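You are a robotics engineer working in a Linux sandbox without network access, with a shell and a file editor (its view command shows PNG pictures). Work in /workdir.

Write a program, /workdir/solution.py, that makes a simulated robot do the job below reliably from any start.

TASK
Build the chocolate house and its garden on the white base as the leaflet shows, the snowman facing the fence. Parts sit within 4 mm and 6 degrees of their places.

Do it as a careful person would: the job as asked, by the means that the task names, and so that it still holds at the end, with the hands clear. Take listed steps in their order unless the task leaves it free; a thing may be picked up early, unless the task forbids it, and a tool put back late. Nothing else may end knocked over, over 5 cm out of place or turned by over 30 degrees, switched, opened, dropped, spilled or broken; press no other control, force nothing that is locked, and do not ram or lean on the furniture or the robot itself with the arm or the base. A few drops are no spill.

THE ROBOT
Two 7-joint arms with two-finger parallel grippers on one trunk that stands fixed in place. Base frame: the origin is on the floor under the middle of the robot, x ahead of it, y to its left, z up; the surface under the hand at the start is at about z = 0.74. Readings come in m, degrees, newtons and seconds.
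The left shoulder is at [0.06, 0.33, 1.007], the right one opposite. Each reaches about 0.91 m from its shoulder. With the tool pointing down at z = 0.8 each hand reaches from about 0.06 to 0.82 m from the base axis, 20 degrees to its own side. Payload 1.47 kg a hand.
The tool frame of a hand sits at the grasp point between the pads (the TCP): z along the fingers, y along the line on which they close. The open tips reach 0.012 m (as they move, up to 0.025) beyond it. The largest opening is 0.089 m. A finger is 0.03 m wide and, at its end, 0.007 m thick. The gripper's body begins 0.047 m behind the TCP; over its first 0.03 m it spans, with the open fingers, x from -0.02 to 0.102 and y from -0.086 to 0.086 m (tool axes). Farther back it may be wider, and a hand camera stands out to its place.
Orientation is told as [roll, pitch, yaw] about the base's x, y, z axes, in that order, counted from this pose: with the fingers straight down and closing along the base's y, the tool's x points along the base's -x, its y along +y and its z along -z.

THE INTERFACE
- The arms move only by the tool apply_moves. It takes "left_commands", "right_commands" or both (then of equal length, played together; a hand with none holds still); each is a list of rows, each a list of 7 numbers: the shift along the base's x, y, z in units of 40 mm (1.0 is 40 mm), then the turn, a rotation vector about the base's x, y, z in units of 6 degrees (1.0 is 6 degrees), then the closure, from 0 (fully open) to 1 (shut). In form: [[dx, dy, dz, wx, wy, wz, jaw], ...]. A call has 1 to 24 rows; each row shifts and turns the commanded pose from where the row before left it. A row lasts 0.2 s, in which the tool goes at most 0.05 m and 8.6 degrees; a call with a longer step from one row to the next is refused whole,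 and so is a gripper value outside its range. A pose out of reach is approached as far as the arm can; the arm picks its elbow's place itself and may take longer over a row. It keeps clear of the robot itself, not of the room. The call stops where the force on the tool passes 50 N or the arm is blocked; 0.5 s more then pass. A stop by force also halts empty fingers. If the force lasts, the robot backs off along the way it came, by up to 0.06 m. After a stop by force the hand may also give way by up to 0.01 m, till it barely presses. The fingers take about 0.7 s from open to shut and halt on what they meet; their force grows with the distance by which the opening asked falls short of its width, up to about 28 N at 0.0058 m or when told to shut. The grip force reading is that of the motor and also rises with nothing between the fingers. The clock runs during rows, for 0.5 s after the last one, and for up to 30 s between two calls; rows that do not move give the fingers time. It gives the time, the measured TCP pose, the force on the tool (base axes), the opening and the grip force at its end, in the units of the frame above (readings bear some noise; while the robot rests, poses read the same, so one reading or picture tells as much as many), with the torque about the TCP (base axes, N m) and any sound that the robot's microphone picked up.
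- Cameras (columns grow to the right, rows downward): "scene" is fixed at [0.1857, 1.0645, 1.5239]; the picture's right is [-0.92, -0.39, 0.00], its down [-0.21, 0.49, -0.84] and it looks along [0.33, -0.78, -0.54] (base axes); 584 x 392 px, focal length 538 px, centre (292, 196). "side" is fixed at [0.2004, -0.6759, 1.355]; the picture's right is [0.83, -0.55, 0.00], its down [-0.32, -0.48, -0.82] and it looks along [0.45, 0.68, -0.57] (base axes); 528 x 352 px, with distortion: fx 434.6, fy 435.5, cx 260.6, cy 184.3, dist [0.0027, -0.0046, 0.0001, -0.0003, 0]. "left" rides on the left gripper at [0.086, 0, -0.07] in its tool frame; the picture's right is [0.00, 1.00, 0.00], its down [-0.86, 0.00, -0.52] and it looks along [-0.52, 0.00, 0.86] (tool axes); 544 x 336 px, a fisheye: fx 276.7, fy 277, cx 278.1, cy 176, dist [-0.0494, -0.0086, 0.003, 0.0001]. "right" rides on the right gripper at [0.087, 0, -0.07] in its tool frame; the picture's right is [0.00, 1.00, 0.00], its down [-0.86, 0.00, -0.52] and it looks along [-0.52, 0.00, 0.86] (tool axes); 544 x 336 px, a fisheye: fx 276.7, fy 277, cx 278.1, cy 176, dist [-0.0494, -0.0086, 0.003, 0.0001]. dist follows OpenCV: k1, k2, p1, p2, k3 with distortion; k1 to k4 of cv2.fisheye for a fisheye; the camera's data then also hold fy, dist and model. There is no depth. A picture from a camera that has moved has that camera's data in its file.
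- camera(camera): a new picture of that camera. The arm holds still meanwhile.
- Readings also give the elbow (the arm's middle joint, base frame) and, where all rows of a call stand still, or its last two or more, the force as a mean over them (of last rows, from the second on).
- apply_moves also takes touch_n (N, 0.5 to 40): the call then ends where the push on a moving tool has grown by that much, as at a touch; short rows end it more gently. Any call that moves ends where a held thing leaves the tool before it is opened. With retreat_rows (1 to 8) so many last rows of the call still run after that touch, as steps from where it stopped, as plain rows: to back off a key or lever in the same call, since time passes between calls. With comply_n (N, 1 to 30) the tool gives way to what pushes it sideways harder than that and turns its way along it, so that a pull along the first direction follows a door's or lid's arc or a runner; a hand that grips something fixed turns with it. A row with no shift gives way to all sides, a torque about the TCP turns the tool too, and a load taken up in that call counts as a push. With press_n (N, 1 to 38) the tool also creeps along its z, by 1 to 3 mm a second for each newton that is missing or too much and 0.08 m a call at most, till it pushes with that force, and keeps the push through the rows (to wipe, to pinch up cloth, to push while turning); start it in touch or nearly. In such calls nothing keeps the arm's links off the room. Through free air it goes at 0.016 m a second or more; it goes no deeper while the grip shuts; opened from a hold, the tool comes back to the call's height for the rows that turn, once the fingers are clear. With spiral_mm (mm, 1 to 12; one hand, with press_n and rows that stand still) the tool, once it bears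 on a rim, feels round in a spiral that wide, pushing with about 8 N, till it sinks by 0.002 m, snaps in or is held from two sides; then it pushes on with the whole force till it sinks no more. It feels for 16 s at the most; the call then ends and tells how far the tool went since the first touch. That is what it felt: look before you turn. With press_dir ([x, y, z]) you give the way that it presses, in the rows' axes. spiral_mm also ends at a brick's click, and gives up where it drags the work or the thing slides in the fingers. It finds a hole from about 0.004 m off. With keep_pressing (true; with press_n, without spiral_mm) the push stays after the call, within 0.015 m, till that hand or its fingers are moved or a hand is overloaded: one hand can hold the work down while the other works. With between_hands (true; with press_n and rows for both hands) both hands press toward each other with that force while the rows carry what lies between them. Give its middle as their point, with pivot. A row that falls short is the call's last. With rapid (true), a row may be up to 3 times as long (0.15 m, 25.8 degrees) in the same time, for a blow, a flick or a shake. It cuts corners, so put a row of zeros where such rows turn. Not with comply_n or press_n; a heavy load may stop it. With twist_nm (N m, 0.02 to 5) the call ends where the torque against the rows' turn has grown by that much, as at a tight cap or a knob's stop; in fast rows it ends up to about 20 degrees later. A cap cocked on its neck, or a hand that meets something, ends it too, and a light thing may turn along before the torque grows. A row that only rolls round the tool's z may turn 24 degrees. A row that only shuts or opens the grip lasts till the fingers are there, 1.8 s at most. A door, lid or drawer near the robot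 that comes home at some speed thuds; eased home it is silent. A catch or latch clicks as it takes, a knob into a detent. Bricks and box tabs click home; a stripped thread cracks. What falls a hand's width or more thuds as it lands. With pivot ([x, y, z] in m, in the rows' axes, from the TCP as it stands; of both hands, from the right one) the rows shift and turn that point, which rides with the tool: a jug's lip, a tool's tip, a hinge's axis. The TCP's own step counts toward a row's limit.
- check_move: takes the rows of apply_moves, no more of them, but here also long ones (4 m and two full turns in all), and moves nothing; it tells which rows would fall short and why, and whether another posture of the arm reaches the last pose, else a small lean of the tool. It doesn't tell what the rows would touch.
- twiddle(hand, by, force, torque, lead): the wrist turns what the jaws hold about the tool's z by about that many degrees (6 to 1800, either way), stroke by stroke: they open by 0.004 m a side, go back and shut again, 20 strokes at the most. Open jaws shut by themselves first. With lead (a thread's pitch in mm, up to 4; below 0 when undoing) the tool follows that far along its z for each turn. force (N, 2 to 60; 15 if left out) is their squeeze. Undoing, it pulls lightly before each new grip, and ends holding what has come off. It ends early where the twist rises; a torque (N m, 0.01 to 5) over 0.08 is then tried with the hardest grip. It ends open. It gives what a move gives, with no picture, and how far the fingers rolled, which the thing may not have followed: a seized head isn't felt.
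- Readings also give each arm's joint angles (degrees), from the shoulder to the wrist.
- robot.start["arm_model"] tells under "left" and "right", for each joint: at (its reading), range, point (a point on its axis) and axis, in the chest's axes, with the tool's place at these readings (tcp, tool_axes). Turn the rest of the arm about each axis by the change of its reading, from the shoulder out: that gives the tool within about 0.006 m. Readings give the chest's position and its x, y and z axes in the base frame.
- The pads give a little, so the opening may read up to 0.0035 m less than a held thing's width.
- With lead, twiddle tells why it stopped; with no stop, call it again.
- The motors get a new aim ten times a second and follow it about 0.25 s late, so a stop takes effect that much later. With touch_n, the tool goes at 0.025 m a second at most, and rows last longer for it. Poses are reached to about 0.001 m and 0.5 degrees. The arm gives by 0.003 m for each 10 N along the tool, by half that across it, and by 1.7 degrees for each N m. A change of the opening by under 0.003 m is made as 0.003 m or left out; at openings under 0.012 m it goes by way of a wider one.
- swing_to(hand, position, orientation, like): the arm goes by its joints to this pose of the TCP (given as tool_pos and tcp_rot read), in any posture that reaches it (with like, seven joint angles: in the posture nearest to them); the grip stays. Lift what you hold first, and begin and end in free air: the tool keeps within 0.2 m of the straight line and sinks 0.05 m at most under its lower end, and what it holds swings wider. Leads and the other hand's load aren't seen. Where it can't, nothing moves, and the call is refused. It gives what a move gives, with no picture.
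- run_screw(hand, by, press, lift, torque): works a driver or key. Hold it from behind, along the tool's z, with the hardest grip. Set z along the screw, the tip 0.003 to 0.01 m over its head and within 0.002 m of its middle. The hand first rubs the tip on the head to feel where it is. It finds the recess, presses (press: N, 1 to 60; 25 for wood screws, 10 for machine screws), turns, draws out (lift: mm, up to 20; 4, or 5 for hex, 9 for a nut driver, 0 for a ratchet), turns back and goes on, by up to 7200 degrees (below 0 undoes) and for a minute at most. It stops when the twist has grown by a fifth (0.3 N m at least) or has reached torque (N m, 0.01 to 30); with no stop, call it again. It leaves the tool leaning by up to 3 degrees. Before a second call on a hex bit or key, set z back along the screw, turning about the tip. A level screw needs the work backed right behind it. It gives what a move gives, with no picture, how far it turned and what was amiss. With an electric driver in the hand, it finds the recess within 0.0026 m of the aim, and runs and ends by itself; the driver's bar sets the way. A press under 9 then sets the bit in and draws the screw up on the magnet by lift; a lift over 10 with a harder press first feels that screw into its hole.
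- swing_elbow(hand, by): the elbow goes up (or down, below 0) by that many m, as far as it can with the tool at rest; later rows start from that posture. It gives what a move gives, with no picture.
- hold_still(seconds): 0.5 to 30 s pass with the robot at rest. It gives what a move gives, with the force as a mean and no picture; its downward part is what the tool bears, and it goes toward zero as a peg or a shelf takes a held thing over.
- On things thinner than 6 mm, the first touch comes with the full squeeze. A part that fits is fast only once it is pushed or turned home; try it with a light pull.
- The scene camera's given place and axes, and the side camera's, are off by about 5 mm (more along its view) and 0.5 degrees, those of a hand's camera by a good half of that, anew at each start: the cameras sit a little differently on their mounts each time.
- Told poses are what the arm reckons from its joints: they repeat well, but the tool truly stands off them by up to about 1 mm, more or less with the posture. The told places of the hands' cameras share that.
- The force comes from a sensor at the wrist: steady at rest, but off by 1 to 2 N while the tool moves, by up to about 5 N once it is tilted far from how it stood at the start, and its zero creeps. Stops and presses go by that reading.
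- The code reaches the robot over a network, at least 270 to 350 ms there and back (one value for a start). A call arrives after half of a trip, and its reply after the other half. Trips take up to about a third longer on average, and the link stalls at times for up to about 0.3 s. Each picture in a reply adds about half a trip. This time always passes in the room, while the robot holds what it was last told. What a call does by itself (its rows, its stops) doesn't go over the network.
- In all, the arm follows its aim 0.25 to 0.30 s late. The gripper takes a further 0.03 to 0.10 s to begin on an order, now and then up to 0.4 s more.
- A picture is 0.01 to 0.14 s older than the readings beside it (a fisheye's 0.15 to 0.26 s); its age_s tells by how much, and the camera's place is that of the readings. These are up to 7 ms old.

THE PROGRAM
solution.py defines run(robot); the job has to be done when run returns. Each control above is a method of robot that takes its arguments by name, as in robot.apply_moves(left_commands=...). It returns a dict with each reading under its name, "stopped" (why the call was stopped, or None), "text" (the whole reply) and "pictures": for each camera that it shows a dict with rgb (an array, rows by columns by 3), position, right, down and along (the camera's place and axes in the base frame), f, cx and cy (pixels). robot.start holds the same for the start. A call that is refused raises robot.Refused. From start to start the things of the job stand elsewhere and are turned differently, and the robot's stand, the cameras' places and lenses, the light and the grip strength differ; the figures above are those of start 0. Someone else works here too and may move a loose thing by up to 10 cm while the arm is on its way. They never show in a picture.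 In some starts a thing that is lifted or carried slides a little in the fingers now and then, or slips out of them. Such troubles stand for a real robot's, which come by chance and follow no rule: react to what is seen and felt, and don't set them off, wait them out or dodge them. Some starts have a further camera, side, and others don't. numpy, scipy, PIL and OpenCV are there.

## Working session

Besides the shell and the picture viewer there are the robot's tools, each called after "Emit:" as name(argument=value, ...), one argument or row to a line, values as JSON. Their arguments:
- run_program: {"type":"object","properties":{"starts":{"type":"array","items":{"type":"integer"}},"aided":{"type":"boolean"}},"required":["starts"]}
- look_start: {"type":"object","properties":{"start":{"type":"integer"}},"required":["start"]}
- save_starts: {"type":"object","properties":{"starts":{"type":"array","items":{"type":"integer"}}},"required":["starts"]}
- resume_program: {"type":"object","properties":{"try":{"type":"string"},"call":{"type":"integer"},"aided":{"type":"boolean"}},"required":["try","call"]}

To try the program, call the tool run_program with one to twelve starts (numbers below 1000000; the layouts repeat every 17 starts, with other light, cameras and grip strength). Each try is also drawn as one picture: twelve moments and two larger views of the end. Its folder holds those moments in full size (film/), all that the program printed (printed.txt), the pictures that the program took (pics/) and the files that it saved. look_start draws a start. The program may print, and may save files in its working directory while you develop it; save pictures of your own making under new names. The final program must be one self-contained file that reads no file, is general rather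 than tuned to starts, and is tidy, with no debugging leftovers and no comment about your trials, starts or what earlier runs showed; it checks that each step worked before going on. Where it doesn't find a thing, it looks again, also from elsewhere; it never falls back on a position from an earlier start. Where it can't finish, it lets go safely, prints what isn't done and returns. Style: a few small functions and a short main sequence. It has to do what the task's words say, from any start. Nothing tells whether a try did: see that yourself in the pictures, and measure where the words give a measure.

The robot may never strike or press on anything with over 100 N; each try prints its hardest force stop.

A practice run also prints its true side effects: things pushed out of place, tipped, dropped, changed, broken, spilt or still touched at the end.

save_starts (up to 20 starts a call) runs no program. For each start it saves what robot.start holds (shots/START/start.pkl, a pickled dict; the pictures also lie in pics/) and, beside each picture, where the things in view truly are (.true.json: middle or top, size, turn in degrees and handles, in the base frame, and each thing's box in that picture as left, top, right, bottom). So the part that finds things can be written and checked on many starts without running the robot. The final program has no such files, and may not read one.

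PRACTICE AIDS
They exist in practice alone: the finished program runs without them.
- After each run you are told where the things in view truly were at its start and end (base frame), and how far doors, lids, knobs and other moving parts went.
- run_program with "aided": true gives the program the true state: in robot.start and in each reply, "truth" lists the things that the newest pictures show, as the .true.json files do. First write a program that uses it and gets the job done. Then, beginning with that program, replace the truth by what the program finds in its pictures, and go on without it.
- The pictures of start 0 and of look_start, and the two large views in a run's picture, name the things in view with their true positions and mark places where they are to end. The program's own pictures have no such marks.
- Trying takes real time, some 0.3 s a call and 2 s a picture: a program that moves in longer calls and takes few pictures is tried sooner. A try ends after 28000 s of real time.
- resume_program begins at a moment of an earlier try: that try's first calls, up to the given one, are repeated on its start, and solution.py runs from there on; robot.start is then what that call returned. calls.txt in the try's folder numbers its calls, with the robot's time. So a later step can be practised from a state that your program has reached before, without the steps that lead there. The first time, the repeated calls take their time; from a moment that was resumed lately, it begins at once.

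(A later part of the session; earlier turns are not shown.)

```bash
cd /workdir; cat src/d_arm.py src/h_job.py
```

```text
# ---------------------------------------------------------------- the arms

FULL_OPENING = 88.9
CLEAR_HEIGHT, TRAVEL_HEIGHT = 900.0, 1000.0


class Chain:
    """An arm's kinematics, for postures with the elbow up."""

    def __init__(self, start, side):
        model, chest = start["arm_model"][side], np.array(start["chest axes"])
        origin = 1000 * np.array(start["chest position"])
        self.at, self.limits = np.array(model["at"]), np.array(model["range"])
        self.points = 1000 * np.array(model["point"]) @ chest + origin
        self.axes = unit(np.array(model["axis"]) @ chest)
        self.tool = shift(*1000 * np.array(model["tcp"]) @ chest + origin)
        self.tool[:3, :3] = Rotation.from_matrix((np.array(model["tool_axes"]) @ chest).T).as_matrix()
        self.shoulder = self.points[0]

    def forward(self, joints):
        """The tool's pose and each joint's point and axis, for a stack of postures."""
        pose, points, axes = np.tile(np.eye(4), (len(joints), 1, 1)), [], []
        for point, axis, angles in zip(self.points, self.axes, (joints - self.at).T):
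            points.append(pose[:, :3] @ np.r_[point, 1])
            axes.append(pose[:, :3, :3] @ axis)
            link = np.tile(np.eye(4), (len(joints), 1, 1))
            link[:, :3, :3] = Rotation.from_rotvec(angles[:, None] * axis, degrees=True).as_matrix()
            link[:, :3, 3] = point - link[:, :3, :3] @ point
            pose = pose @ link
        return pose @ self.tool, np.stack(points, 1), np.stack(axes, 1)

    def solve(self, goals):
        """Joint angles for a stack of tool poses, and the strain of each: 0 at ease, 1 or more out of reach."""
        goals = np.array(goals)
        wrist = goals[:, :3, 3] - 200 * goals[:, :3, 2] - self.shoulder
        joints = np.tile([0.0, 10, 0, 95, 0, 70, 0], (len(goals), 1))
        joints[:, 0] = np.degrees(np.arctan2(wrist[:, 1], wrist[:, 0])) * np.sign(self.axes[0, 2])
        for step in range(30):
            pose, points, axes = self.forward(joints)
            spin = Rotation.from_matrix(goals[:, :3, :3] @ pose[:, :3, :3].transpose(0, 2, 1)).as_rotvec()
            error = np.c_[goals[:, :3, 3] - pose[:, :3, 3], 250 * spin]
            slopes = np.concatenate([np.cross(axes, pose[:, None, :3, 3] - points), 250 * axes], axis=2)
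            slopes[:, slice(0, 6) if step < 3 else 2] = 0
            change = np.linalg.solve(slopes @ slopes.transpose(0, 2, 1) + 300 * np.eye(7), slopes @ error[..., None])
            joints += np.degrees(change[..., 0]).clip(-(60 if step < 3 else 20), 60 if step < 3 else 20)
        joints = (joints + 180) % 360 - 180
        room = np.minimum(joints - self.limits[:, 0], self.limits[:, 1] - joints).min(1)
        stretch = norm(points[:, 5] - self.shoulder, axis=1)
        trunk = np.clip(points[:, 5], *np.sort([self.shoulder * (1, 0, 1), self.shoulder * (1, -1, 1)], axis=0))
        strain = np.max([(stretch - 570) / 78, (330 - stretch) / 70, (25 - room) / 20, (40 - abs(joints[:, 5])) / 25,
                         (280 - norm(points[:, 5] - trunk, axis=1)) / 70, norm(error, axis=1) - 1], axis=0)
        return joints, strain.clip(0)


class Arm:
    """One arm with its gripper and camera."""

    def __init__(self, robot, side):
        self.robot, self.side, self.chain = robot, side, Chain(robot.start, side)
        self.sign = 1 if side == "left" else -1
        self.bias, self.part, self.hold = np.zeros(6), None, None
        self.read(robot.start)
        self.opening = min(self.width, FULL_OPENING)
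        told = inv(self.pose) @ told_camera(robot.start["pictures"][side])
        pitch = np.degrees(np.arcsin(told[0, 2]))
        self.told_mount = self.mount = shift(told[0, 3], 0, told[2, 3]) @ turn("y", pitch) @ turn("z", 90)

    def read(self, reply):
        self.reading = shift(*1000 * np.array(reply[self.side + "_tool_pos"]))
        self.reading[:3, :3] = Rotation.from_euler("xyz", reply[self.side + "_tcp_rot"], degrees=True).as_matrix()
        self.pose = stepped(self.reading @ DOWN, self.bias)
        self.width = 1000 * reply[self.side + "_gripper_width"]
        if self.part and "left the tool" in (reply["stopped"] or ""):
            raise Lost(self.release())
        return reply["stopped"]

    def release(self):
        """Let go of the part, and return it."""
        part, self.part = self.part, None
        part.put_on(None)
        self.draw_back(self.hold.release)
        return part

    def draw_back(self, opening):
        self.grip(opening)
        self.line(self.pose @ shift(0, 0, -45), stride=10)

    def play(self, steps, **options):
        """Play shifts and turns; return why the robot stopped early, if it did."""
        jaw = float(np.clip(1 - self.opening / FULL_OPENING, 0, 1))
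        rows = [[*map(float, np.array(step) / (40, 40, 40, 6, 6, 6)), jaw] for step in steps]
        for first in range(0, len(rows), 24):
            reply = self.robot.apply_moves(**{self.side + "_commands": rows[first:first + 24]}, **options)
            if self.read(reply):
                return reply["stopped"]
        return None

    def line(self, *goals, stride=40.0, **options):
        """Go straight from pose to pose, by stride mm a row at most, and settle."""
        steps = []
        for start, goal in zip((self.pose, *goals), goals):
            step = gap(start, goal)
            count = int(max(norm(step[:3]) / stride, norm(step[3:]) / 7)) + 1
            steps += [step / count] * count + [np.zeros(6)]
        return self.play(steps + [np.zeros(6)], **options)

    def nudge(self, goal):
        """Make a small correction as part of a larger move, since the arm ignores steps that are too fine."""
        askew = norm(gap(self.pose, goal)[5]) > 0.18 or norm(gap(self.pose, goal)[3:]) > 0.7
        self.line(stepped(goal, [0, 0, 4, 0, 0, 1.5 * askew]), goal, touch_n=7)

    def grip(self, opening):
        self.opening = opening
        self.play([np.zeros(6)])

    def grips(self, width):
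        """Whether the fingers bear on something that wide, once they have come to rest."""
        for _ in range(4):
            before = self.width
            self.read(self.robot.hold_still(seconds=0.5))
            if abs(self.width - before) < 0.3:
                break
        return abs(self.width - width) < 3

    def reaches(self, poses):
        return self.chain.solve(poses)[1] < 1

    def aloft(self, pose):
        """The nearest pose at travelling height that is easy to reach."""
        inward = unit((self.chain.shoulder - pose[:3, 3]) * (1, 1, 0))
        poses = [shift(*back * inward) @ raised(pose, TRAVEL_HEIGHT) for back in range(0, 161, 20)]
        return poses[(self.chain.solve(poses)[1] + 0.05 * np.arange(len(poses))).argmin()]

    def swing(self, goal):
        """Go by the joints, with the elbow up; False if the robot finds no way."""
        turned_by = Rotation.from_matrix((goal @ DOWN)[:3, :3]).as_euler("xyz", degrees=True)
        try:
            self.read(self.robot.swing_to(hand=self.side, position=(goal[:3, 3] / 1000).tolist(),
                                          orientation=turned_by.tolist(), like=self.chain.solve([goal])[0][0].tolist()))
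        except self.robot.Refused:
            return False
        return True

    def cross(self, goal, splits=3):
        """Swing to a pose at travelling height, in shorter legs where one would dip or is refused."""
        way = self.chain.forward(np.linspace(*self.chain.solve([self.pose, goal])[0], 9))[0]
        if (way[:, 2, 3].min() > TRAVEL_HEIGHT - 35 or not splits) and self.swing(goal):
            return
        if not splits:
            raise Trouble(f"the {self.side} arm finds no way")
        self.cross(self.aloft(way[4]), splits - 1)
        self.cross(goal, splits - 1)

    def travel(self, goal):
        """Go straight up, across at travelling height and straight down to a pose in free air."""
        if self.pose[2, 3] < TRAVEL_HEIGHT - 10:
            self.line(raised(self.pose, CLEAR_HEIGHT), self.aloft(self.pose))
        self.cross(self.aloft(goal))
        stopped = None
        for pose, options in ((raised(goal, CLEAR_HEIGHT), {}), (goal, {"stride": 10, "touch_n": 10})):
            if norm(gap(self.pose, pose)) > 3 and not stopped:
                stopped = self.line(pose, **options)
        if norm(gap(self.pose, goal)) > 6:
            raise Trouble(f"the {self.side} arm fell short: {stopped}")

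    def park(self):
        pose = tool_pose((280, 500 * self.sign, 1060), 0)
        if norm(gap(self.pose, pose)) > 10:
            self.travel(pose)

    def look(self):
        """Take a picture. Its camera's place tells the tool's pose more finely than the readings do."""
        picture = self.robot.camera(camera=self.side)["pictures"][self.side]
        self.pose = told_camera(picture) @ inv(self.told_mount)
        self.bias = gap(self.reading @ DOWN, self.pose)
        return View(picture, self.pose @ self.mount, Thing("hand", hand_shape(round(self.width)), self.pose))


def raised(pose, height):
    return shift(0, 0, max(0, height - pose[2, 3])) @ pose


def tool_pose(place, yaw, lean=0.0):
    """The tool at a place with its camera toward yaw, leaning toward the camera's side."""
    return shift(*place) @ turn("z", yaw) @ turn("y", lean) @ turn("x", 180)


def feel_height(arm, base):
    """The height of the base's top, by a light touch."""
    outward = unit((base.pose[:3, 3] - arm.chain.shoulder) * (1, 1, 0))
    tool = tool_pose(base.pose[:3, 3] - 40 * outward + (0, 0, fingertip(arm.opening)), bearing(outward) - 45 * arm.sign)
    arm.travel(shift(0, 0, 15) @ tool)
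    for _ in range(6):
        before = arm.pose[2, 3]
        touched = arm.line(shift(0, 0, -15) @ tool, stride=0.7, touch_n=4)
        if touched and before - arm.pose[2, 3] < 1:
            return before - fingertip(arm.width)
    raise Trouble("the base can't be felt")


def calibrate(arm, base):
    """Find how the camera truly sits on the hand, from looks at the base from all round. Returns those looks."""
    outward = (base.pose[:3, 3] - arm.chain.shoulder) * (1, 1, 0)
    above = base.pose[:3, 3] + (0, 0, 130) - unit(outward) * max(0, norm(outward) - 620)
    poses = [tool_pose(above, bearing(outward) + yaw) for yaw in (-135, -45, 45, 135)]
    poses += [tool_pose(above + (0, 0, 10) - 70 * unit(outward), bearing(outward) + yaw, lean)
              for yaw, lean in ((150, 12), (0, -35))]
    looks = []
    for pose in itertools.compress(poses, arm.reaches(poses)):
        arm.travel(pose)
        view, seen = arm.look(), base.at(base.pose)
        fit(seen, [view], [], (14, 14, 8, 0, 0, 3))
        share = fit(seen, [view], [], (2, 2, 2, 1, 1, 1))
        if share < 0.3:
            raise Lost(base)
        if share > 0.6:
            points = view.outline(seen, [])[0][::3]
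            looks.append((view, carry(inv(seen.pose), points), view.pixels(points)))
    if len(looks) < 4:
        raise Lost(base)

    def misses(guess):
        for view, _, _ in looks:
            view.camera = view.hand.pose @ arm.mount @ twist(guess[:6])
        pose = base.pose @ shift(*guess[6:8]) @ turn("z", guess[8])
        return np.concatenate([(view.pixels(carry(pose, points)) - pixels).ravel() for view, points, pixels in looks]
                              + [guess[:6] * (0.3, 0.3, 0.3, 3, 3, 3)])

    best = least_squares(misses, np.zeros(9), loss="soft_l1", f_scale=0.7).x
    if np.percentile(abs(misses(best)), 90) > 1.5:
        raise Lost(base)
    arm.mount = arm.mount @ twist(best[:6])
    base.pose = base.pose @ shift(*best[6:8]) @ turn("z", best[8])
    return [view for view, _, _ in looks]


# ---------------------------------------------------------------- taking a part

def grasp(move):
    return move.part.pose @ move.start_turn @ move.hold.pose


def approach(scene, move):
    """Bring the hand before a part and measure it from two sides; tell whether it lies as the move assumes."""
    arm, part, planned = move.arm, move.part, move.part.pose

    def as_planned(views):
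        faced = part.kind.face(part, views, scene.things) or not move.final
        return faced and move.hold in part.holds and norm(gap(planned, part.pose)) < 15

    front, off = (planned[:3, 1], 30) if part.kind is HEADS else (grasp(move)[:3, 0], 90)
    arm.opening = move.hold.opening
    aside = scene.look_at(arm, part.middle, [bearing(front) - off, bearing(front) + off])
    scene.measure(part, [aside], 12 if part.upright else 3)
    if not as_planned([aside]):
        return False
    arm.travel(grasp(move) @ shift(0, 0, -45))
    ahead = arm.look()
    if part.upright:
        scene.measure(part, [ahead], 4)
    scene.measure(part, [ahead, aside], 2)
    return as_planned([ahead, aside])


def pick(scene, move):
    """Take a part and lift it clear. A soft one is held tighter only where it has stayed behind again and again."""
    arm, part, hold, tool = move.arm, move.part, move.hold, grasp(move)
    if arm.line(tool, stride=10, touch_n=7):
        arm.line(shift(0, 0, 1.2) @ arm.pose)
        if not part.upright and arm.line(shift(0, 0, 1.2) @ tool, stride=1, touch_n=5):
            arm.line(shift(0, 0, 0.6) @ arm.pose)
    reached = norm(gap(arm.pose, tool)) < 3.5
    if reached:
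        arm.grip(hold.width - 0.5 * np.clip(part.misses - 1, 0, 2) if part.kind.soft else 0)
        part.misses += 1
    if not (reached and (arm.grips(hold.width) or part.kind.soft)):
        arm.draw_back(hold.opening)
        raise Trouble(f"the {part.name} wasn't caught")
    arm.look()
    arm.part, arm.hold, part.origin = part, hold, part.state
    part.carrier = Thing("pads", None, np.eye(4), arm)
    part.local = twist(untwist(inv(arm.pose) @ tool) * (1, 0, 1, 0, 1, 0)) @ inv(hold.pose)
    arm.line(shift(0, 0, 14) @ arm.pose, stride=5)
    arm.line(shift(0, 0, 100) @ arm.pose)
    check_hold(scene, arm, arm.look())
    part.misses = 0


def follow_slip(scene, part, view, share):
    """While a pinched part's model fits poorly, shift and then swivel it between the pads, if that clearly helps."""
    pads = part.carrier
    for spans, poor in (((3, 0.5, 3, 0.2, 0, 0.2), 0.8), ((3, 1, 3, 2, 10, 2), 0.6)):
        if share < poor:
            before, found = pads.state, fit(pads, [view], scene.things, spans, [part])
            pads.state, share = (pads.state, found) if found > share + 0.2 else (before, share)
    return share


def follow_roll(body, view):
    """Roll a held body's model, where its hole clearly shows that it has rolled between the pads."""
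    centre = body.pose @ shift(*BALL)
    hollow = Thing("hollow", HOLLOW, centre)
    if fit(hollow, [view], [], (0, 0, 0, 8, 8, 0)) > PRESENT:
        roll = untwist(inv(centre) @ hollow.pose)
        body.pose = centre @ twist(roll * (abs(roll) > (1, 1, 1, 1.5, 5, 1))) @ shift(*-BALL)


def check_hold(scene, arm, view):
    """See that the part is still in the hand, and how it lies there."""
    part = arm.part
    if part.upright and part.kind in (*SNOWMAN, ROOFS):
        spans = (5, 1, 6, 0, 2, 0) if part.kind is ROOFS else (0, 0, 7, 0, 0, 0)
        matches = [part.match([view], scene.things, spans, slid) for slid in (0, 10)]
        part.pose = max(matches, key=lambda match: match[0])[1]
    share = fit(part.carrier, [view], scene.things, (0, 0.5, 0, 0.2, 0, 0.2), [part])
    if part.upright and part.kind is BODIES:
        follow_roll(part, view)
    if not part.upright and (part.kind.soft or arm.hold in part.kind.fallen):
        share = follow_slip(scene, part, view, share)
    if part.kind.soft:
        held = face_wafer(part, [view], scene.things) if part.kind is WAFERS else share > PRESENT
    else:
        held = abs(arm.width - arm.hold.width) < 3 or arm.grips(arm.hold.width)
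    if not held:
        raise Lost(arm.release())


def drag(scene, part):
    """Pull a part that can't be gripped where it lies out into the open, under the fingertips."""
    step = way_out(scene, part)
    arm, tool = finger_on(scene, part, step)
    arm.opening = 0
    scene.use(arm)
    arm.travel(shift(0, 0, 15) @ tool)
    arm.line(shift(0, 0, -2) @ tool, stride=0.7, touch_n=4)
    arm.play([np.r_[step / 20, 0, 0, 0]] * 20, press_n=3, press_dir=[0, 0, -1], touch_n=10)
    arm.line(shift(0, 0, 45) @ arm.pose, stride=10)
    part.pose = shift(*step) @ part.pose
    raise Lost(part)


# ---------------------------------------------------------------- setting it in its place

HOVER, JAMMED = 32.0, 3.2
AIMS = (0, 0), (0, 2.5), (0, 0), (0.7, 0.3), (-0.7, -0.3), (0, -2.5), (0, 0.7), (0, -0.7)


def seat_pose(move):
    return move.carrier.pose @ move.seat if move.carrier else move.seat


def seat_axes(move):
    """The axes along which a part is aimed and lowered."""
    return seat_pose(move)[:3, :3] if move.carrier else np.eye(3)


def tool_for(move, place):
    """Where the tool must be for the held part to stand so far off its seat."""
    return shift(*seat_axes(move) @ place) @ seat_pose(move) @ inv(move.part.pose) @ move.arm.pose


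def offset(move):
    """How far the part is shifted and turned off its seat."""
    return (gap(seat_pose(move), move.part.pose).reshape(2, 3) @ seat_axes(move)).ravel()


def sight(scene, move, doubt):
    """Look at the held part and the base together."""
    view = move.arm.look()
    check_hold(scene, move.arm, view)
    if move.carrier:
        scene.measure(move.carrier, [view], doubt)


def aim(scene, move, place):
    """Bring the held part exactly to a place over its seat."""
    for _ in range(3):
        sight(scene, move, 4)
        error = offset(move) - np.r_[place, 0, 0, 0]
        move.arm.nudge(tool_for(move, place))
        if norm(error[:2]) < 1.5 and norm(error[3:]) < 1.2:
            return


def lower(scene, move, feel_round):
    """Lower the held part till it bears, feeling round for the opening if asked; tell whether it went in."""
    arm, part, kind, down = move.arm, move.part, move.part.kind, -seat_axes(move)[:, 2]
    arm.line(shift(*down * (offset(move)[2] + 1)) @ arm.pose, stride=1.5, touch_n=4 if kind.soft else 7)
    if kind in SNOWMAN:
        check_hold(scene, arm, arm.look())
    if offset(move)[2] > kind.depth + 1.5:
        part.pose = shift(*down * (offset(move)[2] - kind.depth)) @ part.pose
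    if feel_round and offset(move)[2] > kind.depth - 2.5:
        arm.play([np.zeros(6)] * 2, press_n=10, spiral_mm=3, press_dir=down.tolist())
    return offset(move)[2] < kind.depth - 2.5 or not move.carrier


def set_in(scene, move):
    """Put the held part into its seat; where it bears too soon, try again a little to the side.

    A part that has slid in the fingers bears too soon as well: a touch on the rim, well aside, tells by how much."""
    arm, kind = move.arm, move.part.kind
    slide = kind.slide * move.final
    for attempt, (x, y) in enumerate(AIMS):
        aim(scene, move, (x, y, HOVER) if not slide else (-slide, 0, HOVER))
        if lower(scene, move, attempt > 2 and abs(y) < 1 and not kind.soft and not slide):
            if slide:
                height = offset(move)[2] + 0.7
                arm.line(tool_for(move, (-slide, 0, height)), tool_for(move, (-0.5, 0, height)), stride=1, touch_n=5)
            return
        arm.line(shift(*seat_axes(move)[:, 2] * (HOVER - offset(move)[2])) @ arm.pose, stride=5)
    raise Trouble(f"the {kind.name} would not go in")


def place(scene, move):
    """Carry the held part to its seat, set it in, let go and see that it stays and which way it faces."""
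    arm, part, kind = move.arm, move.part, move.part.kind
    rise = scene.base.pose[:3, :3] @ kind.slant * max(25, scene.table + 95 - seat_pose(move)[2, 3])
    over = (-kind.slide * move.final, 0, HOVER)
    scene.use(arm)
    arm.travel(shift(*rise) @ tool_for(move, over))
    sight(scene, move, 12)
    arm.line(shift(*rise) @ tool_for(move, over), tool_for(move, over), stride=10, touch_n=7)
    set_in(scene, move)
    arm.release()
    part.state = move.carrier, move.seat, bool(move.carrier) or move.seat[2, 2] > 0.99
    view = arm.look()
    if move.carrier:
        fit(move.carrier, [view], scene.things, move.carrier.spans(3))
    share, part.pose = part.match([view], scene.things, part.spans(3))
    if share < PRESENT:
        raise Lost(part)
    kind.face(part, [view], scene.things)
    scene.settle(part)


def note_seat(scene, part):
    """Note in which seat a part has been let go, if in any; tell whether it has."""
    telling, play = part.shape.telling | (part.kind is HEADS), 6 if part.kind.slots else 3.5
    for seat, spin in itertools.product(vacant(scene, part.kind), part.kind.turns):
        error = untwist(inv(scene.base.pose @ seat @ spin) @ part.pose)
        there = norm(error[:3]) < play and error[2] < JAMMED and norm(error[3:] * telling) < 5
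        if there and all(arm.part is not part for arm in scene.arms):
            part.state, part.seat = (scene.base, seat @ spin, True), seat
    return part.seat is not None


# ---------------------------------------------------------------- the job

def build(scene, kind):
    """Fill a vacant seat with a part of this kind. Tell whether that went smoothly."""
    part, seat = choose(scene, kind)
    for _ in range(24):
        if note_seat(scene, part):
            return not part.setbacks
        move = plan(scene, part, seat)
        if move is NO_MOVE and part.carrier:
            break
        attempt = move.arm, move.hold, bool(move.carrier)
        try:
            if move is NO_MOVE:
                drag(scene, part)
            elif move.arm.part:
                place(scene, move)
            elif approach(scene, move):
                pick(scene, move)
        except Lost as lost:
            part.setbacks[attempt] += 0.3
            scene.find_again(lost.thing)
        except Trouble:
            part.setbacks[attempt] += 5 if move.arm and move.arm.part else 1
    raise Trouble(f"the {part.name} would not go into its place")


def inspect(scene):
    """Look at the work from three sides, and find whatever has left its seat."""
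    views = scene.look_round(scene.base.middle)
    fit(scene.base, views, scene.things, scene.base.spans(12))
    for part in [thing for thing in scene.things if isinstance(thing, Part) and thing.seat is not None]:
        shown = sum(len(view.outline(part, scene.things)[0]) for view in views)
        share, pose = part.match(views, scene.things, part.spans(3) + (0, 0, 4 * bool(part.setbacks), 0, 0, 0))
        if shown > 40 and (share < 0.35 or gap(part.pose, pose)[2] > JAMMED):
            part.seat, part.pose = None, part.pose if share < 0.35 else pose
            scene.find_again(part)
            note_seat(scene, part)


def unbuilt(scene):
    return [kind for kind in STEPS for _ in vacant(scene, kind)]


def withdraw(scene):
    """Set down whatever is still held, and take both hands away."""
    for arm in sorted(scene.arms, key=lambda arm: arm.pose[2, 3]):
        for rest in rests(scene, arm.part) if arm.part else []:
            move = route(scene, arm.part, [first_stand(scene, arm.part), rest]) if arm.part else NO_MOVE
            with contextlib.suppress(Trouble):
                if move.arm:
                    place(scene, move)
        with contextlib.suppress(Trouble):
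            arm.park()


def run(robot):
    scene = Scene(robot)
    try:
        scene.explore()
        for _ in range(30):
            if unbuilt(scene) and not (build(scene, unbuilt(scene)[0]) and unbuilt(scene)):
                inspect(scene)
    except (Trouble, robot.Refused) as trouble:
        print(f"Stopped: {trouble}.")
    withdraw(scene)
    if unbuilt(scene):
        print("Not in place:", ", ".join(kind.name for kind in unbuilt(scene)))
```

```bash
cd /workdir; cat src/f_scene.py src/g_plan.py
```

```text
# ---------------------------------------------------------------- the table and what is on it

Guess = collections.namedtuple("Guess", "merit share purity state place views")
LOOKING_OPENING = 21.0
LOOKOUTS = (480, 280, 180, -12), (610, 130, 180, -10), (590, 330, 0, -35), (700, 280, -75, -22), (510, 60, -25, -25)
LOOK_VARIANTS = (0, -30, 30, -80, 80), (0, -20, 15, -35), (0, 40, 80, 130, 190), (0, 50)  # yaw, lean, back, up
CLEAR, PRESENT = 0.55, 0.42


class Scene:
    """Both arms, and what is known of the things on the table."""

    def __init__(self, robot):
        self.arms = [Arm(robot, side) for side in ("left", "right")]
        self.table = 740.0
        self.base = Thing("base", BASE, shift(0, 0, self.table + BOARD))
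        self.things = [self.base]

    def explore(self):
        """Find the base, calibrate the cameras on it and then find all the rest."""
        self.find(self.base, [arm.look() for arm in self.arms], clear=0.3)
        views = []
        for arm in self.free_arms(self.base.middle):
            views += self.tune(arm, feel=not views) + self.survey(arm)
        self.things.append(find_leaflet(views, self.obstacles(), self.table))
        rack, tray = (Thing(*board, shift(0, 0, self.table + BOARD)) for board in (("rack", RACK), ("tray", TRAY)))
        for board, load in ((rack, ON_RACK), (tray, ON_TRAY)):
            self.things += [board] + [Part(kind, shift(x, y, -SOCKET), board) for kind, x, y in load]
            self.find(board, views)
        self.things.append(Part(WAFERS, shift(0, -77.3, 0), tray))
        for kind in (ROOFS, ROOFS, BODIES, HEADS):
            self.things.append(Part(kind, shift(0, 0, self.table)))
            self.find(self.things[-1], views)

    def tune(self, arm, feel):
        """Calibrate an arm's camera on the base, if asked after feeling its height. Returns the looks that it took."""
        arm.opening = LOOKING_OPENING
        for _ in range(4):
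            with contextlib.suppress(Trouble):
                self.use(arm)
                if feel:
                    self.table = feel_height(arm, self.base) - BOARD
                    self.base.pose[2, 3] = self.table + BOARD
                return calibrate(arm, self.base)
            self.find(self.base, self.survey(arm), clear=0.3)
        raise Trouble(f"the {arm.side} camera can't be calibrated")

    def parts(self, kind):
        return [thing for thing in self.things if thing.shape is kind.shape]

    @property
    def boards(self):
        return [thing for thing in self.things if thing.shape in BOARDS]

    def slots(self, kind):
        return [(board, slot) for shape, slot in kind.slots for board in self.boards if board.shape is shape]

    def group(self, thing):
        """A thing together with the parts that stand on it, if it is the rack or the tray."""
        return [thing] + [part for part in self.things if part.carrier is thing is not self.base]

    def obstacles(self, *but):
        """The table and the things on it, but for some."""
        return [Thing("table", TABLE, shift(0, 0, self.table))] + [thing for thing in self.things if thing not in but]

    def free_arms(self, place):
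        return sorted([arm for arm in self.arms if not arm.part], key=lambda arm: norm(arm.chain.shoulder - place))

    def use(self, arm):
        for other in self.arms:
            if other is not arm:
                other.park()

    def survey(self, arm, further=0.0):
        """Pictures of an arm's half of the table."""
        self.use(arm)
        views = []
        for x, y, yaw, lean in LOOKOUTS:
            pose = tool_pose((x + further, y * arm.sign, TRAVEL_HEIGHT), (yaw + further / 2) * arm.sign, lean)
            arm.travel(arm.aloft(pose))
            views.append(arm.look())
        return views

    def look_at(self, arm, place, yaws):
        """A close view of a place, with the camera on about one of these sides."""
        above = np.r_[place[:2], self.table + 155]
        inward = unit((arm.chain.shoulder - above) * (1, 1, 0))
        options = np.array(list(itertools.product(yaws, *LOOK_VARIANTS)))
        poses = np.array([tool_pose(above + back * inward + (0, 0, up), yaw + off, lean)
                          for yaw, off, lean, back, up in options])
        sight = inv(poses @ arm.mount) @ np.r_[place[:2], min(place[2], above[2] - 80), 1]
        across, down = np.degrees(np.arctan2(sight[:, :2].T, sight[:, 2]))
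        costs = abs(options) @ (0, 1 / 40, 1 / 40, 1 / 80, 1 / 50) + (across / 35) ** 4 + ((down + 10) / 15) ** 4
        strain = arm.chain.solve(poses)[1]
        ranked = np.argsort(costs + 3 * strain ** 4)
        reachable = poses[ranked[strain[ranked] < 1][:60]]
        free = (pose for pose in reachable if crowding([pose], arm.opening, self.obstacles()) < 0.1)
        self.use(arm)
        arm.travel(next(free, arm.aloft(poses[ranked[0]])))
        return arm.look()

    def look_round(self, place):
        """Close views of a place from three sides."""
        arm = self.free_arms(place)[0]
        arm.opening = LOOKING_OPENING
        return [self.look_at(arm, place, [bearing(place - arm.chain.shoulder) + yaw]) for yaw in (-60, 60, 180)]

    def find(self, thing, views, fallen=False, clear=CLEAR):
        """Find a thing anywhere on the table. Till it is clear, look closer at the best guess, or from elsewhere."""
        visited, last = [thing.middle] * fallen, thing.state
        for attempt in range(9):
            guesses = sorted(self.guesses(thing, views, fallen, attempt), key=lambda guess: -guess.merit)
            afar = [guess for guess in guesses if all(norm((guess.place - place)[:2]) > 45 for place in visited)]
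            best = guesses[0] if guesses else None
            sure = best and best.share > clear - 0.015 * attempt and best.purity > min(0.4, 1 - best.share)
            if sure and not (fallen and afar and best is afar[0]):
                return self.adopt(thing, best)
            thing.state = last
            if afar and (attempt % 3 < 2 or afar[0].share > clear):
                visited.append(afar[0].place)
                views = views[-16:] + self.look_round(afar[0].place)
            else:
                further = (0, 40, -50)[attempt // 3]
                views = [view for arm in self.free_arms(thing.middle) for view in self.survey(arm, further)]
        raise Trouble(f"the {thing.name} is nowhere to be seen")

    def leads(self, thing, search, fallen):
        """States from which to fit a thing: where it was, where it may have dropped in, and where its colours show."""
        states, flip = [thing.state], thing.shape.spin(turn("x" if fallen else "z", 180))
        tilts = [np.eye(4), *(thing.kind.tilts if fallen else ())]
        levels = (0, 0, BOARD - SOCKET, BOARD, BOARD) if fallen else (0,)
        seeds = search.seeds(tilts, levels, 6000)
        poses = [*search.climb(seeds, np.array([1, 1, 0, 0, 0, 1]))]
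        if fallen:
            sockets = self.slots(thing.kind) + [(self.base, seat) for seat in thing.kind.seats]
            states += [thing.origin or thing.state] + [(board, slot, True) for board, slot in sockets]
            askew = posed(0, Rotation.random(200, 0).as_rotvec(True))
            poses += [*search.climb(np.r_[seeds, search.seeds(askew, levels, 12000)], 1)]
        flips = [np.eye(4), flip][:1 + (fallen or thing in self.boards)]
        return states + [(None, pose @ flip, not fallen) for pose in poses for flip in flips]

    def guesses(self, thing, views, fallen, attempt):
        """Where a thing may be, by its colours and outline. It must rest on something, and not lie within it."""
        traced, load = self.group(thing), [other for other in self.things if thing in (other, other.carrier)]
        known = self.obstacles(*load)
        search = Search(thing, load, views, known, self.table, attempt)
        for thing.state in self.leads(thing, search, fallen):
            if search.scores(thing.pose[None])[1] < 0.2 or thing.middle[0] > WORKSPACE[..., 0].max():
                continue
            best = sorted(views, key=lambda view: -len(view.outline(traced[-1], self.things)[0])
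                          / norm(view.camera[:3, 3] - thing.middle) ** 2)[:3]
            share = fit(thing, best, self.things, thing.spans(6 if fallen else 12), traced)
            if fallen and share > 0.2:
                faced = thing.kind.face(thing, best, self.things) or thing.kind is HEADS
                share, thing.pose = thing.match(best, self.things, thing.spans(2)) if faced else (0.0, thing.pose)
                self.settle(thing)
            (score,), (purity,) = search.scores(thing.pose[None])
            score = max(score, share - 0.7)
            if (share > 0.2 and score > 0 and min(map(thing.distance, known)) < 6
                    and not (isinstance(thing, Part) and any(map(thing.sinks_into, known)))):
                merit = score * share ** 2 * (1 + 0.15 * thing.level)
                yield Guess(merit, share, purity, thing.state, thing.middle, best)

    def adopt(self, thing, guess):
        thing.state = guess.state
        if isinstance(thing, Part):
            thing.kind.face(thing, guess.views, self.things)

    def settle(self, thing):
        """Level the model of a fallen thing where it is nearly level, and then let it down onto what bears it."""
        if thing.upright:
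            return
        if thing.shape.axis:
            _, first, second = np.roll(thing.pose[2, :3], -"xyz".index(thing.shape.axis))
            thing.pose = thing.pose @ thing.shape.spin(turn(thing.shape.axis, bearing((second, -first))))
        up = thing.pose[2, :3]
        level = unit(up * (abs(up) > sine(3.5)))
        thing.pose = thing.pose @ thing.shape.spin(twist(np.r_[0, 0, 0, np.degrees(np.cross(level, up))]))
        thing.upright = level[2] > 0.9999
        rises = self.table + np.array([0, BOARD - SOCKET, BOARD]) - carry(thing.pose, thing.shape.corners)[:, 2].min()
        if thing.level and abs(rises).min() < 2.5:
            thing.pose = shift(0, 0, min(rises, key=abs)) @ thing.pose

    def find_again(self, thing):
        """Find a thing that has been moved, or has fallen. If it stood on a board, that may have been moved."""
        views, root = self.look_round(thing.middle), thing.carrier or thing
        if root in self.boards:
            with contextlib.suppress(Trouble):
                seen = root.at(root.pose)
                if fit(seen, views, [other for other in self.things if other is not root], root.spans(12)) > 0.7:
                    root.pose = seen.pose
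                else:
                    self.find(root, views)
                    views = self.look_round(thing.middle)
                return self.measure(thing, views, 2)
            thing.put_on(None)
        self.find(thing, views, fallen=isinstance(thing, Part))

    def measure(self, thing, views, doubt):
        """Fit a thing, and the board under it, to close views."""
        root = thing.carrier or thing
        before = root.state, thing.state
        fit(root, views, self.things, root.spans(doubt), self.group(root))
        share = fit(root, views, self.things, root.spans(1).clip((1, 1, 1, 0, 0, 0)), self.group(root))
        if thing is not root:
            share = fit(thing, views, self.things, thing.spans(1) * (1, 1, 1, 2, 2, 2))
        if share < PRESENT:
            root.state, thing.state = before
            raise Lost(thing)
        self.settle(thing)


# ---------------------------------------------------------------- choosing a hand and a hold

Move = collections.namedtuple("Move", "cost part arm hold start_turn carrier seat final")
NO_MOVE = Move(np.inf, *[None] * 7)


def crowding(tools, opening, obstacles):
    """A cost for the hand coming near things at these poses; infinite if it would run into one."""
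    hands = [Thing("hand", hand_shape(opening), tool) for tool in tools]
    cost = 0.0
    for thing in obstacles:
        if norm((thing.pose - tools[0])[:2, 3]) < thing.shape.reach + 220:
            room = min(hand.distance(thing) for hand in hands)
            if room < -0.5:
                return np.inf
            cost += max(0.0, 1 - room / 10) ** 2 + 3 * max(0.0, 0.8 - room)
    return cost


def efforts(arm, tools, possible):
    """How hard it is for an arm to work at each of an array of tool poses, and to rise from there."""
    costs = np.full(possible.shape, np.inf)
    if possible.any():
        strain = np.maximum(*[arm.chain.solve(shift(0, 0, rise) @ tools[possible])[1] for rise in (0, 60)])
        costs[possible] = np.where(strain < 0.95, 2 * strain ** 2 + 1.5 * (1 + tools[possible][:, 2, 2]), np.inf)
    return costs


class Stand:
    """A pose at which a part is taken or set down, and the cost of working there by each arm, hold and turn."""

    def __init__(self, scene, part, carrier, local, toll=0.0, final=False):
        self.carrier, self.local, self.toll, self.final, self.checked = carrier, local, toll, final, set()
        self.obstacles = scene.obstacles(part)
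        self.holds, pose = part.holds, carrier.pose @ local if carrier else local
        self.upright, self.face_up = bool(carrier) or pose[2, 2] > 0.99, pose[2, 2] > 0.3
        self.tools = np.array([pose @ np.array(part.kind.turns) @ hold.pose for hold in self.holds])
        lowest = np.array([(tools[:, 2] @ np.c_[corners, np.ones(len(corners))].T).min(1) for tools, corners in
                           zip(self.tools, [hand_shape(hold.opening).corners for hold in self.holds])])
        possible = (self.tools[..., 2, 2] < -0.35) & (lowest > scene.table - 0.5)
        self.costs = np.array([efforts(arm, self.tools, possible) for arm in scene.arms])
        if final:
            self.costs += 0.15 * (1 + self.tools[..., :3, 0] @ unit(scene.base.middle - pose[:3, 3]))

    def confirm(self, arm, hold):
        """Count the crowding at the best turn for an arm and a hold; tell whether that had been done already."""
        spin = self.costs[arm, hold].argmin()
        if (hold, spin) in self.checked:
            return True
        tool, opening = self.tools[hold, spin], self.holds[hold].release if self.final else self.holds[hold].opening
        way = [tool, tool @ shift(0, 0, -35), shift(0, 0, 60) @ tool]
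        self.costs[:, hold, spin] += crowding(way, opening, self.obstacles)
        self.checked.add((hold, spin))
        return False


def first_stand(scene, part):
    """Where a part is now. If it is held, that arm and hold are the only choice."""
    stand = Stand(scene, part, None, part.pose)
    stand.upright = part.upright
    for number, arm in enumerate(scene.arms):
        if arm.part is part:
            stand.costs[:] = np.inf
            stand.costs[number, part.holds.index(arm.hold), 0] = 0.01
            stand.checked.add((part.holds.index(arm.hold), 0))
    return stand


def last_leg(part, stand):
    """Bounds on the cost of going from a stand straight to the seat.

    The snowman's balls roll in the fingers, so they go to their seats only after they have stood on their pegs.
    A roof that lies face down doesn't show its eave. Let go face up on one edge, it falls flat and is easy to take."""
    if (part.kind in SNOWMAN and not stand.upright) or (part.kind is ROOFS and not stand.face_up):
        return np.inf, np.inf
    return 0, 1 if part.kind is ROOFS and stand.toll and not stand.upright else np.inf


def route(scene, part, stands):
    """The first move on the cheapest way from the first stand to the last. Crowding counts only where it matters."""
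    holds = part.holds
    extras = np.array([[[stand.toll + hold.effort + part.setbacks[arm, hold, bool(stand.carrier)] for hold in holds]
                        for arm in scene.arms] for stand in stands])
    while True:
        costs = np.array([stand.costs.min(2) for stand in stands])
        legs = (costs[:, None] + (costs + extras)[None]).reshape(len(stands), len(stands), -1)
        if stands[-1].final:
            legs[:, -1] = [leg.clip(*last_leg(part, stand)) for leg, stand in zip(legs[:, -1], stands)]
        totals, onward = dijkstra(legs.min(2).T, indices=len(stands) - 1, return_predecessors=True)
        if totals[0] > 40:
            return NO_MOVE
        path = [0]
        while onward[path[-1]] >= 0:
            path.append(onward[path[-1]])
        grips = [(a, b, divmod(legs[a, b].argmin(), len(holds))) for a, b in zip(path, path[1:])]
        if all(stands[end].confirm(*grip) for a, b, grip in grips for end in (a, b)):
            (arm, hold), goal = grips[0][2], stands[path[1]]
            taken, left = (part.kind.turns[stand.costs[arm, hold].argmin()] for stand in (stands[0], goal))
            return Move(totals[0], part, scene.arms[arm], holds[hold], taken,
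                        goal.carrier, goal.local @ left, goal.final)


def clear_spots(scene, part):
    """The roomiest patches of the table within easy reach."""
    spots = np.array([(x, y, scene.table) for x in range(340, 661, 40) for y in range(-300, 301, 40)])
    others = np.concatenate([carry(thing.pose, thing.shape.points[::3]) for thing in scene.things if thing is not part])
    room = np.array([min(120, norm(others[:, :2] - spot[:2], axis=1).min()) for spot in spots])
    covered = np.array([any(board.distance(part.at(shift(*spot))) < 15 for board in scene.boards) for spot in spots])
    room -= 0.1 * norm(spots[:, :2] - (470, 0), axis=1) + 1000 * covered
    return [shift(*spots[index]) for index in spread_out(spots / 4, room, 3, 1)]


def laid(part, tilt):
    """The pose of a part that lies over the origin, tilted so."""
    return shift(*-carry(tilt, part.shape.middle)[:2], -carry(tilt, part.shape.corners)[:, 2].min()) @ tilt


def rests(scene, part, seat=None):
    """Stands at which a part may wait to be taken anew: free slots, and the table."""
    kind, spots = part.kind, clear_spots(scene, part)
    places = [(board, slot, 2) for board, slot in scene.slots(kind) if slot is not seat]
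    places += [(None, spot @ turn("z", yaw), 4 if kind.slots else 2)
               for spot in spots for yaw in range(0, 360 // len(kind.turns), 45)]
    if not part.upright:
        places += [(None, spot @ turn("z", yaw) @ laid(part, tilt), 5)
                   for spot in spots for yaw in range(0, 360, 45) for tilt in kind.tilts]
    return [Stand(scene, part, carrier, local, toll) for carrier, local, toll in places
            if all(part.at(carrier.pose @ local if carrier else local).distance(other) > 1
                   for other in scene.things if other not in (part, carrier))]


def vacant(scene, kind):
    return [seat for seat in kind.seats if not any(part.seat is seat for part in scene.parts(kind))]


def ends(scene, part, seat):
    return [first_stand(scene, part), Stand(scene, part, scene.base, seat, final=True)]


def plan(scene, part, seat):
    """The next move for a part: straight to its seat, or to a rest on the way there."""
    start, goal = ends(scene, part, seat)
    move = route(scene, part, [start, goal])
    return move if move.cost < 4 else route(scene, part, [start, *rests(scene, part, seat), goal])


def way_out(scene, part):
    """The level shift that gives a fallen part the most room, without running it into anything."""
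    others = [thing for thing in scene.things if thing is not part]

    def rooms(step):
        return np.array([part.at(shift(*step) @ shift(0, 0, 2) @ part.pose).distance(other) for other in others])

    def cost(step):
        blocked = any((rooms(share * step) < np.minimum(rooms(0 * step), 1) - 1).any() for share in (0.25, 0.5, 1))
        return 100 * blocked + ((1 - rooms(step) / 30) ** 2).sum() + norm((part.middle + step)[:2] - (480, 0)) / 1000

    return min((np.array([x, y, 0]) for length in (25, 50) for x, y in circle(0, 0, length, 12)), key=cost)


def finger_on(scene, part, step):
    """The arm and the tool pose that best put the shut fingertips on top of a part, to drag it by a step."""
    obstacles = scene.obstacles(part)
    options = []
    for x, y in [(0, 0)] + circle(0, 0, 18, 6):
        above = part.middle + (x, y, 100)
        drop = part.entry(above, np.array([[0.0, 0.0, -1.0]]))[0]
        for arm, yaw, lean in itertools.product(scene.arms, range(0, 360, 45), (0, 25, -25) if drop < np.inf else ()):
            tool = Hold(above - (0, 0, drop - HALF_FINGER * abs(sine(lean))), yaw, lean, 0).pose
            options.append((np.hypot(x, y) / 18 + abs(lean) / 25, arm, tool))
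    ranked = sorted(options, key=lambda option: option[0] + 2 * option[1].chain.solve([option[2]])[1][0] ** 2)
    for _, arm, tool in ranked:
        way = [tool, shift(*step) @ tool, shift(0, 0, 40) @ tool]
        if arm.reaches(way).all() and crowding(way, 0, obstacles) < 2:
            return arm, tool
    raise Trouble(f"no hand can get at the {part.name}")


def choose(scene, kind):
    """The vacant seat that is hardest to fill, and the spare part that suits it best."""
    spare = [part for part in scene.parts(kind) if part.seat is None]
    options = [min(((route(scene, part, ends(scene, part, seat)).cost, part, seat) for part in spare),
                   key=lambda option: option[0]) for seat in vacant(scene, kind)]
    return max(options, key=lambda option: option[0])[1:]
```

```bash
cd /workdir; grep -n "head\|grips\|TROUBLE" runs/032_start19/log.txt | head -80
```

```text
65:159 find snowman's head views [2, 3, 4, 5, 6, 7, 8, 9, 10, 11, 12, 13, 14, 15, 16, 17, 18, 19, 20, 21]
66:159    fit#54 snowman's head 1 v [16, 12, 6] share 0.74 [ 0.43 -0.5   0.    0.    0.    0.  ]
67:159    fit#55 snowman's head 1 v [16, 12, 3] share 0.72 [ 0.06 -0.31  0.    0.    0.    0.  ]
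68:159 found snowman's head [417.99   9.56 739.88   0.     0.   -33.26] upright 5.0s truth None
78:215   grips True 33.6 mm 1.4 N
111:248 BUILD snowman's head after call 109
112:248 plan snowman's head right cost 0.02 hold 55 final  0.2s
113:260    fit#84 snowman's head 1 v [30] share 0.74 [-0.56  0.22  0.    0.    0.   -0.  ]
114:260    fit#85 snowman's head 1 v [30] share 0.74 [ 0.   -0.01 -0.02  0.    0.   -0.  ]
115:270    fit#86 snowman's head 1 v [31] share 0.01 [1.51 0.37 0.   0.   0.   0.  ]
116:270    fit#87 snowman's head 1 v [31] share 0.01 [0.03 0.01 0.02 0.   0.   0.  ]
117:270 TROUBLE in approach the snowman's head is not where it was
119:304 find snowman's head views [32, 33, 34]
120:304    fit#89 snowman's head 1 v [32, 33, 34] share 0.22 [ 4.73  1.81 -0.    0.    0.   -0.  ]
121:304    fit#90 snowman's head 1 v [32, 33, 34] share 0.21 [-1.96  1.88 -0.    0.    0.    0.  ]
122:304    fit#91 snowman's head 1 v [32, 33, 34] share 0.12 [ 0.95 -0.   -0.92  0.   -0.11 -0.  ]
123:304    fit#92 snowman's head 1 v [32, 33, 34] share 0.14 [ 5.56  0.   -1.07  0.    0.95  0.  ]
124:304    fit#93 snowman's head 1 v [32, 33, 34] share 0.15 [ 2.09 -0.   -1.02  0.   -0.01  0.  ]
125:304    fit#94 snowman's head 1 v [32, 33, 34] share 0.12 [ 7.91  0.   -2.96  0.    1.26 -0.  ]
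126:304    fit#95 snowman's head 1 v [32, 33, 34] share 0.19 [ 6.39  0.   -4.03  0.    0.88 -0.  ]
127:304    fit#96 snowman's head 1 v [32, 33, 34] share 0.22 [ 4.34  0.    2.91  0.    0.08 -0.  ]
128:304    fit#97 snowman's head 1 v [32, 33, 34] share 0.19 [ 1.06  0.   -0.1   0.    0.05 -0.  ]
129:304    fit#98 snowman's head 1 v [32, 33, 34] share 0.10 [ 1.69  0.   -5.8   0.    0.63  0.  ]
130:304    fit#99 snowman's head 1 v [32, 33, 34] share 0.21 [ 1.77 -0.    3.69 -0.    0.16 -0.  ]
131:304    fit#100 snowman's head 1 v [32, 33, 34] share 0.21 [ 0.28 -0.    0.15 -0.    0.03 -0.  ]
132:304    fit#101 snowman's head 1 v [32, 34, 33] share 0.37 [ 1.06 -0.   12.01  0.    0.54  0.  ]
133:304    fit#102 snowman's head 1 v [32, 34, 33] share 0.31 [ 0.3  -0.    0.09  0.    0.02 -0.  ]
134:304    fit#103 snowman's head 1 v [32, 34, 33] share 0.10 [-1.31  0.    6.29  0.   -0.66  0.  ]
135:304    fit#104 snowman's head 1 v [32, 33, 34] share 0.23 [ 8.86 -3.49  0.87 -3.86  1.56 -0.05]
136:304    fit#105 snowman's head 1 v [32, 33, 34] share 0.24 [ 0.   -0.04  0.01 -0.18  0.1   0.  ]
137:304    fit#106 snowman's head 1 v [32, 33, 34] share 0.21 [ 9.49  3.43 -4.63 -2.44  2.92  0.08]
138:304    fit#107 snowman's head 1 v [32, 33, 34] share 0.22 [ 0.46 -2.36  0.64  1.18 -0.11 -0.  ]
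139:304    fit#108 snowman's head 1 v [32, 33, 34] share 0.27 [ 1.58 -0.23  0.5  -4.44  1.74 -0.25]
140:304    fit#109 snowman's head 1 v [32, 33, 34] share 0.29 [ 1.79 -0.77 -0.55 -0.21  0.29 -0.  ]
141:304    fit#110 snowman's head 1 v [32, 33, 34] share 0.24 [ 2.29 -2.57  2.64  0.1   2.    0.04]
142:304    fit#111 snowman's head 1 v [32, 33, 34] share 0.21 [-0.67 -2.02  0.71  0.97 -0.16  0.  ]
143:304    fit#112 snowman's head 1 v [32, 33, 34] share 0.25 [ 3.73  6.6   0.2  -1.9   0.82 -0.  ]
144:304    fit#113 snowman's head 1 v [32, 33, 34] share 0.31 [-0.06 -0.01 -0.21 -0.24 -0.01 -0.  ]
145:304    fit#114 snowman's head 1 v [32, 34, 33] share 0.11 [ 0.33 -0.6   0.44  0.57 -0.5   0.  ]
146:304    fit#115 snowman's head 1 v [32, 33, 34] share 0.28 [ 3.37 -7.54 -1.5   2.83 -0.57 -0.01]
147:304    fit#116 snowman's head 1 v [32, 33, 34] share 0.23 [ 3.08  1.68  0.41 -0.78  1.26 -0.  ]
148:304    fit#117 snowman's head 1 v [32, 33, 34] share 0.33 [-6.75 -7.98  2.43  2.97 -1.09  0.02]
149:304    fit#118 snowman's head 1 v [32, 33, 34] share 0.33 [-0.16  0.02  0.15 -0.15 -0.05  0.  ]
150:304    fit#119 snowman's head 1 v [32, 33, 34] share 0.21 [-5.08  6.21 -0.17 -1.79 -0.94  0.  ]
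151:304    fit#120 snowman's head 1 v [32, 33, 34] share 0.20 [-0.28 -0.12  0.    0.12  0.1   0.  ]
152:304    fit#121 snowman's head 1 v [32, 34, 33] share 0.11 [-0.46 -8.1   1.59  4.05 -1.2   0.08]
153:304    fit#122 snowman's head 1 v [32, 33, 34] share 0.28 [-4.84  9.73 -1.21 -1.5  -1.49  0.05]
154:304    fit#123 snowman's head 1 v [32, 33, 34] share 0.40 [-2.42  1.3  -0.24 -0.52 -0.91 -0.  ]
155:304    fit#124 snowman's head 1 v [32, 33, 34] share 0.15 [-5.87 -8.79  1.35  3.98 -2.93 -0.07]
157:338    fit#125 snowman's head 1 v [35, 37, 36] share 0.20 [ 0.71  5.45 -0.    0.    0.   -0.  ]
158:338    fit#126 snowman's head 1 v [35, 37, 36] share 0.15 [-0.32 -0.51 -0.    0.    0.   -0.  ]
159:338    fit#127 snowman's head 1 v [37, 35, 36] share 0.07 [-0.22 -0.    5.57  0.    0.78  0.  ]
160:338    fit#128 snowman's head 1 v [34, 36, 32] share 0.46 [-1.35 -0.   -1.46 -0.   -0.3  -0.  ]
161:338    fit#129 snowman's head 1 v [34, 36, 32] share 0.45 [-0.   -0.   -0.04  0.   -0.02 -0.  ]
162:338    fit#130 snowman's head 1 v [34, 36, 32] share 0.45 [-1.1   0.   -3.12  0.   -0.42  0.  ]
163:338    fit#131 snowman's head 1 v [34, 36, 32] share 0.44 [ 0.01  0.   -0.19  0.   -0.04  0.  ]
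164:338    fit#132 snowman's head 1 v [34, 36, 32] share 0.46 [-1.28 -0.   -0.42  0.    0.11 -0.  ]
165:338    fit#133 snowman's head 1 v [34, 36, 32] share 0.45 [-0.01 -0.    0.04  0.    0.02  0.  ]
166:338    fit#134 snowman's head 1 v [34, 36, 32] share 0.44 [-1.21  0.   -3.59  0.    0.32 -0.  ]
167:338    fit#135 snowman's head 1 v [34, 36, 32] share 0.44 [-0.04  0.   -0.24  0.    0.05 -0.  ]
168:338    fit#136 snowman's head 1 v [37, 35, 36] share 0.18 [-0.85 -2.54  4.47 -0.89 -1.85 -0.19]
169:338    fit#137 snowman's head 1 v [36, 37, 35] share 0.12 [-3.45  2.61 -3.66  2.61  0.53  0.01]
170:338    fit#138 snowman's head 1 v [35, 37, 36] share 0.13 [ 0.61 -1.44  5.87 -2.6  -3.96 -0.07]
171:338    fit#139 snowman's head 1 v [36, 35, 37] share 0.19 [-0.56  2.69 -5.09  3.07  0.13  0.05]
172:386    fit#140 snowman's head 1 v [42, 47, 39] share 0.30 [ 6.82 -0.16 -0.    0.    0.   -0.  ]
173:386    fit#141 snowman's head 1 v [42, 47, 39] share 0.32 [-1.09 -0.47 -0.    0.    0.   -0.  ]
174:386    fit#142 snowman's head 1 v [43, 45, 44] share 0.33 [ 0.55  0.    1.69  0.   -1.01 -0.  ]
175:386    fit#143 snowman's head 1 v [43, 45, 44] share 0.34 [-0.09  0.    0.08  0.   -0.12  0.  ]
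176:386    fit#144 snowman's head 1 v [43, 45, 44] share 0.41 [ 0.15  0.   -1.14  0.   -1.42  0.  ]
177:386    fit#145 snowman's head 1 v [43, 45, 44] share 0.39 [ 0.03 -0.   -0.19 -0.   -0.13 -0.  ]
178:386    fit#146 snowman's head 1 v [45, 43, 44] share 0.33 [-2.1   0.29  0.    0.    0.   -0.  ]
179:386    fit#147 snowman's head 1 v [45, 43, 44] share 0.38 [-0.67  0.44  0.    0.    0.   -0.  ]
180:386    fit#148 snowman's head 1 v [45, 43, 44] share 0.28 [ 1.05 -3.96  0.    0.   -0.    0.  ]
181:386    fit#149 snowman's head 1 v [45, 43, 44] share 0.30 [-0.18  0.1   0.    0.   -0.    0.  ]
182:386    fit#150 snowman's head 1 v [43, 45, 44] share 0.34 [-1.37  0.84 -0.    0.    0.    0.  ]
183:386    fit#151 snowman's head 1 v [43, 45, 44] share 0.36 [-0.    0.12 -0.    0.    0.    0.  ]
184:386    fit#152 snowman's head 1 v [43, 45, 44] share 0.39 [-3.51  2.84  0.   -0.    0.   -0.  ]
185:386    fit#153 snowman's head 1 v [43, 45, 44] share 0.39 [ 0.01  0.04  0.   -0.    0.   -0.  ]
186:386    fit#154 snowman's head 1 v [43, 45, 44] share 0.34 [ 4.61  5.87  0.    0.    0.   -0.  ]
187:386    fit#155 snowman's head 1 v [43, 45, 44] share 0.34 [ 0.04  0.15  0.    0.    0.   -0.  ]
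```

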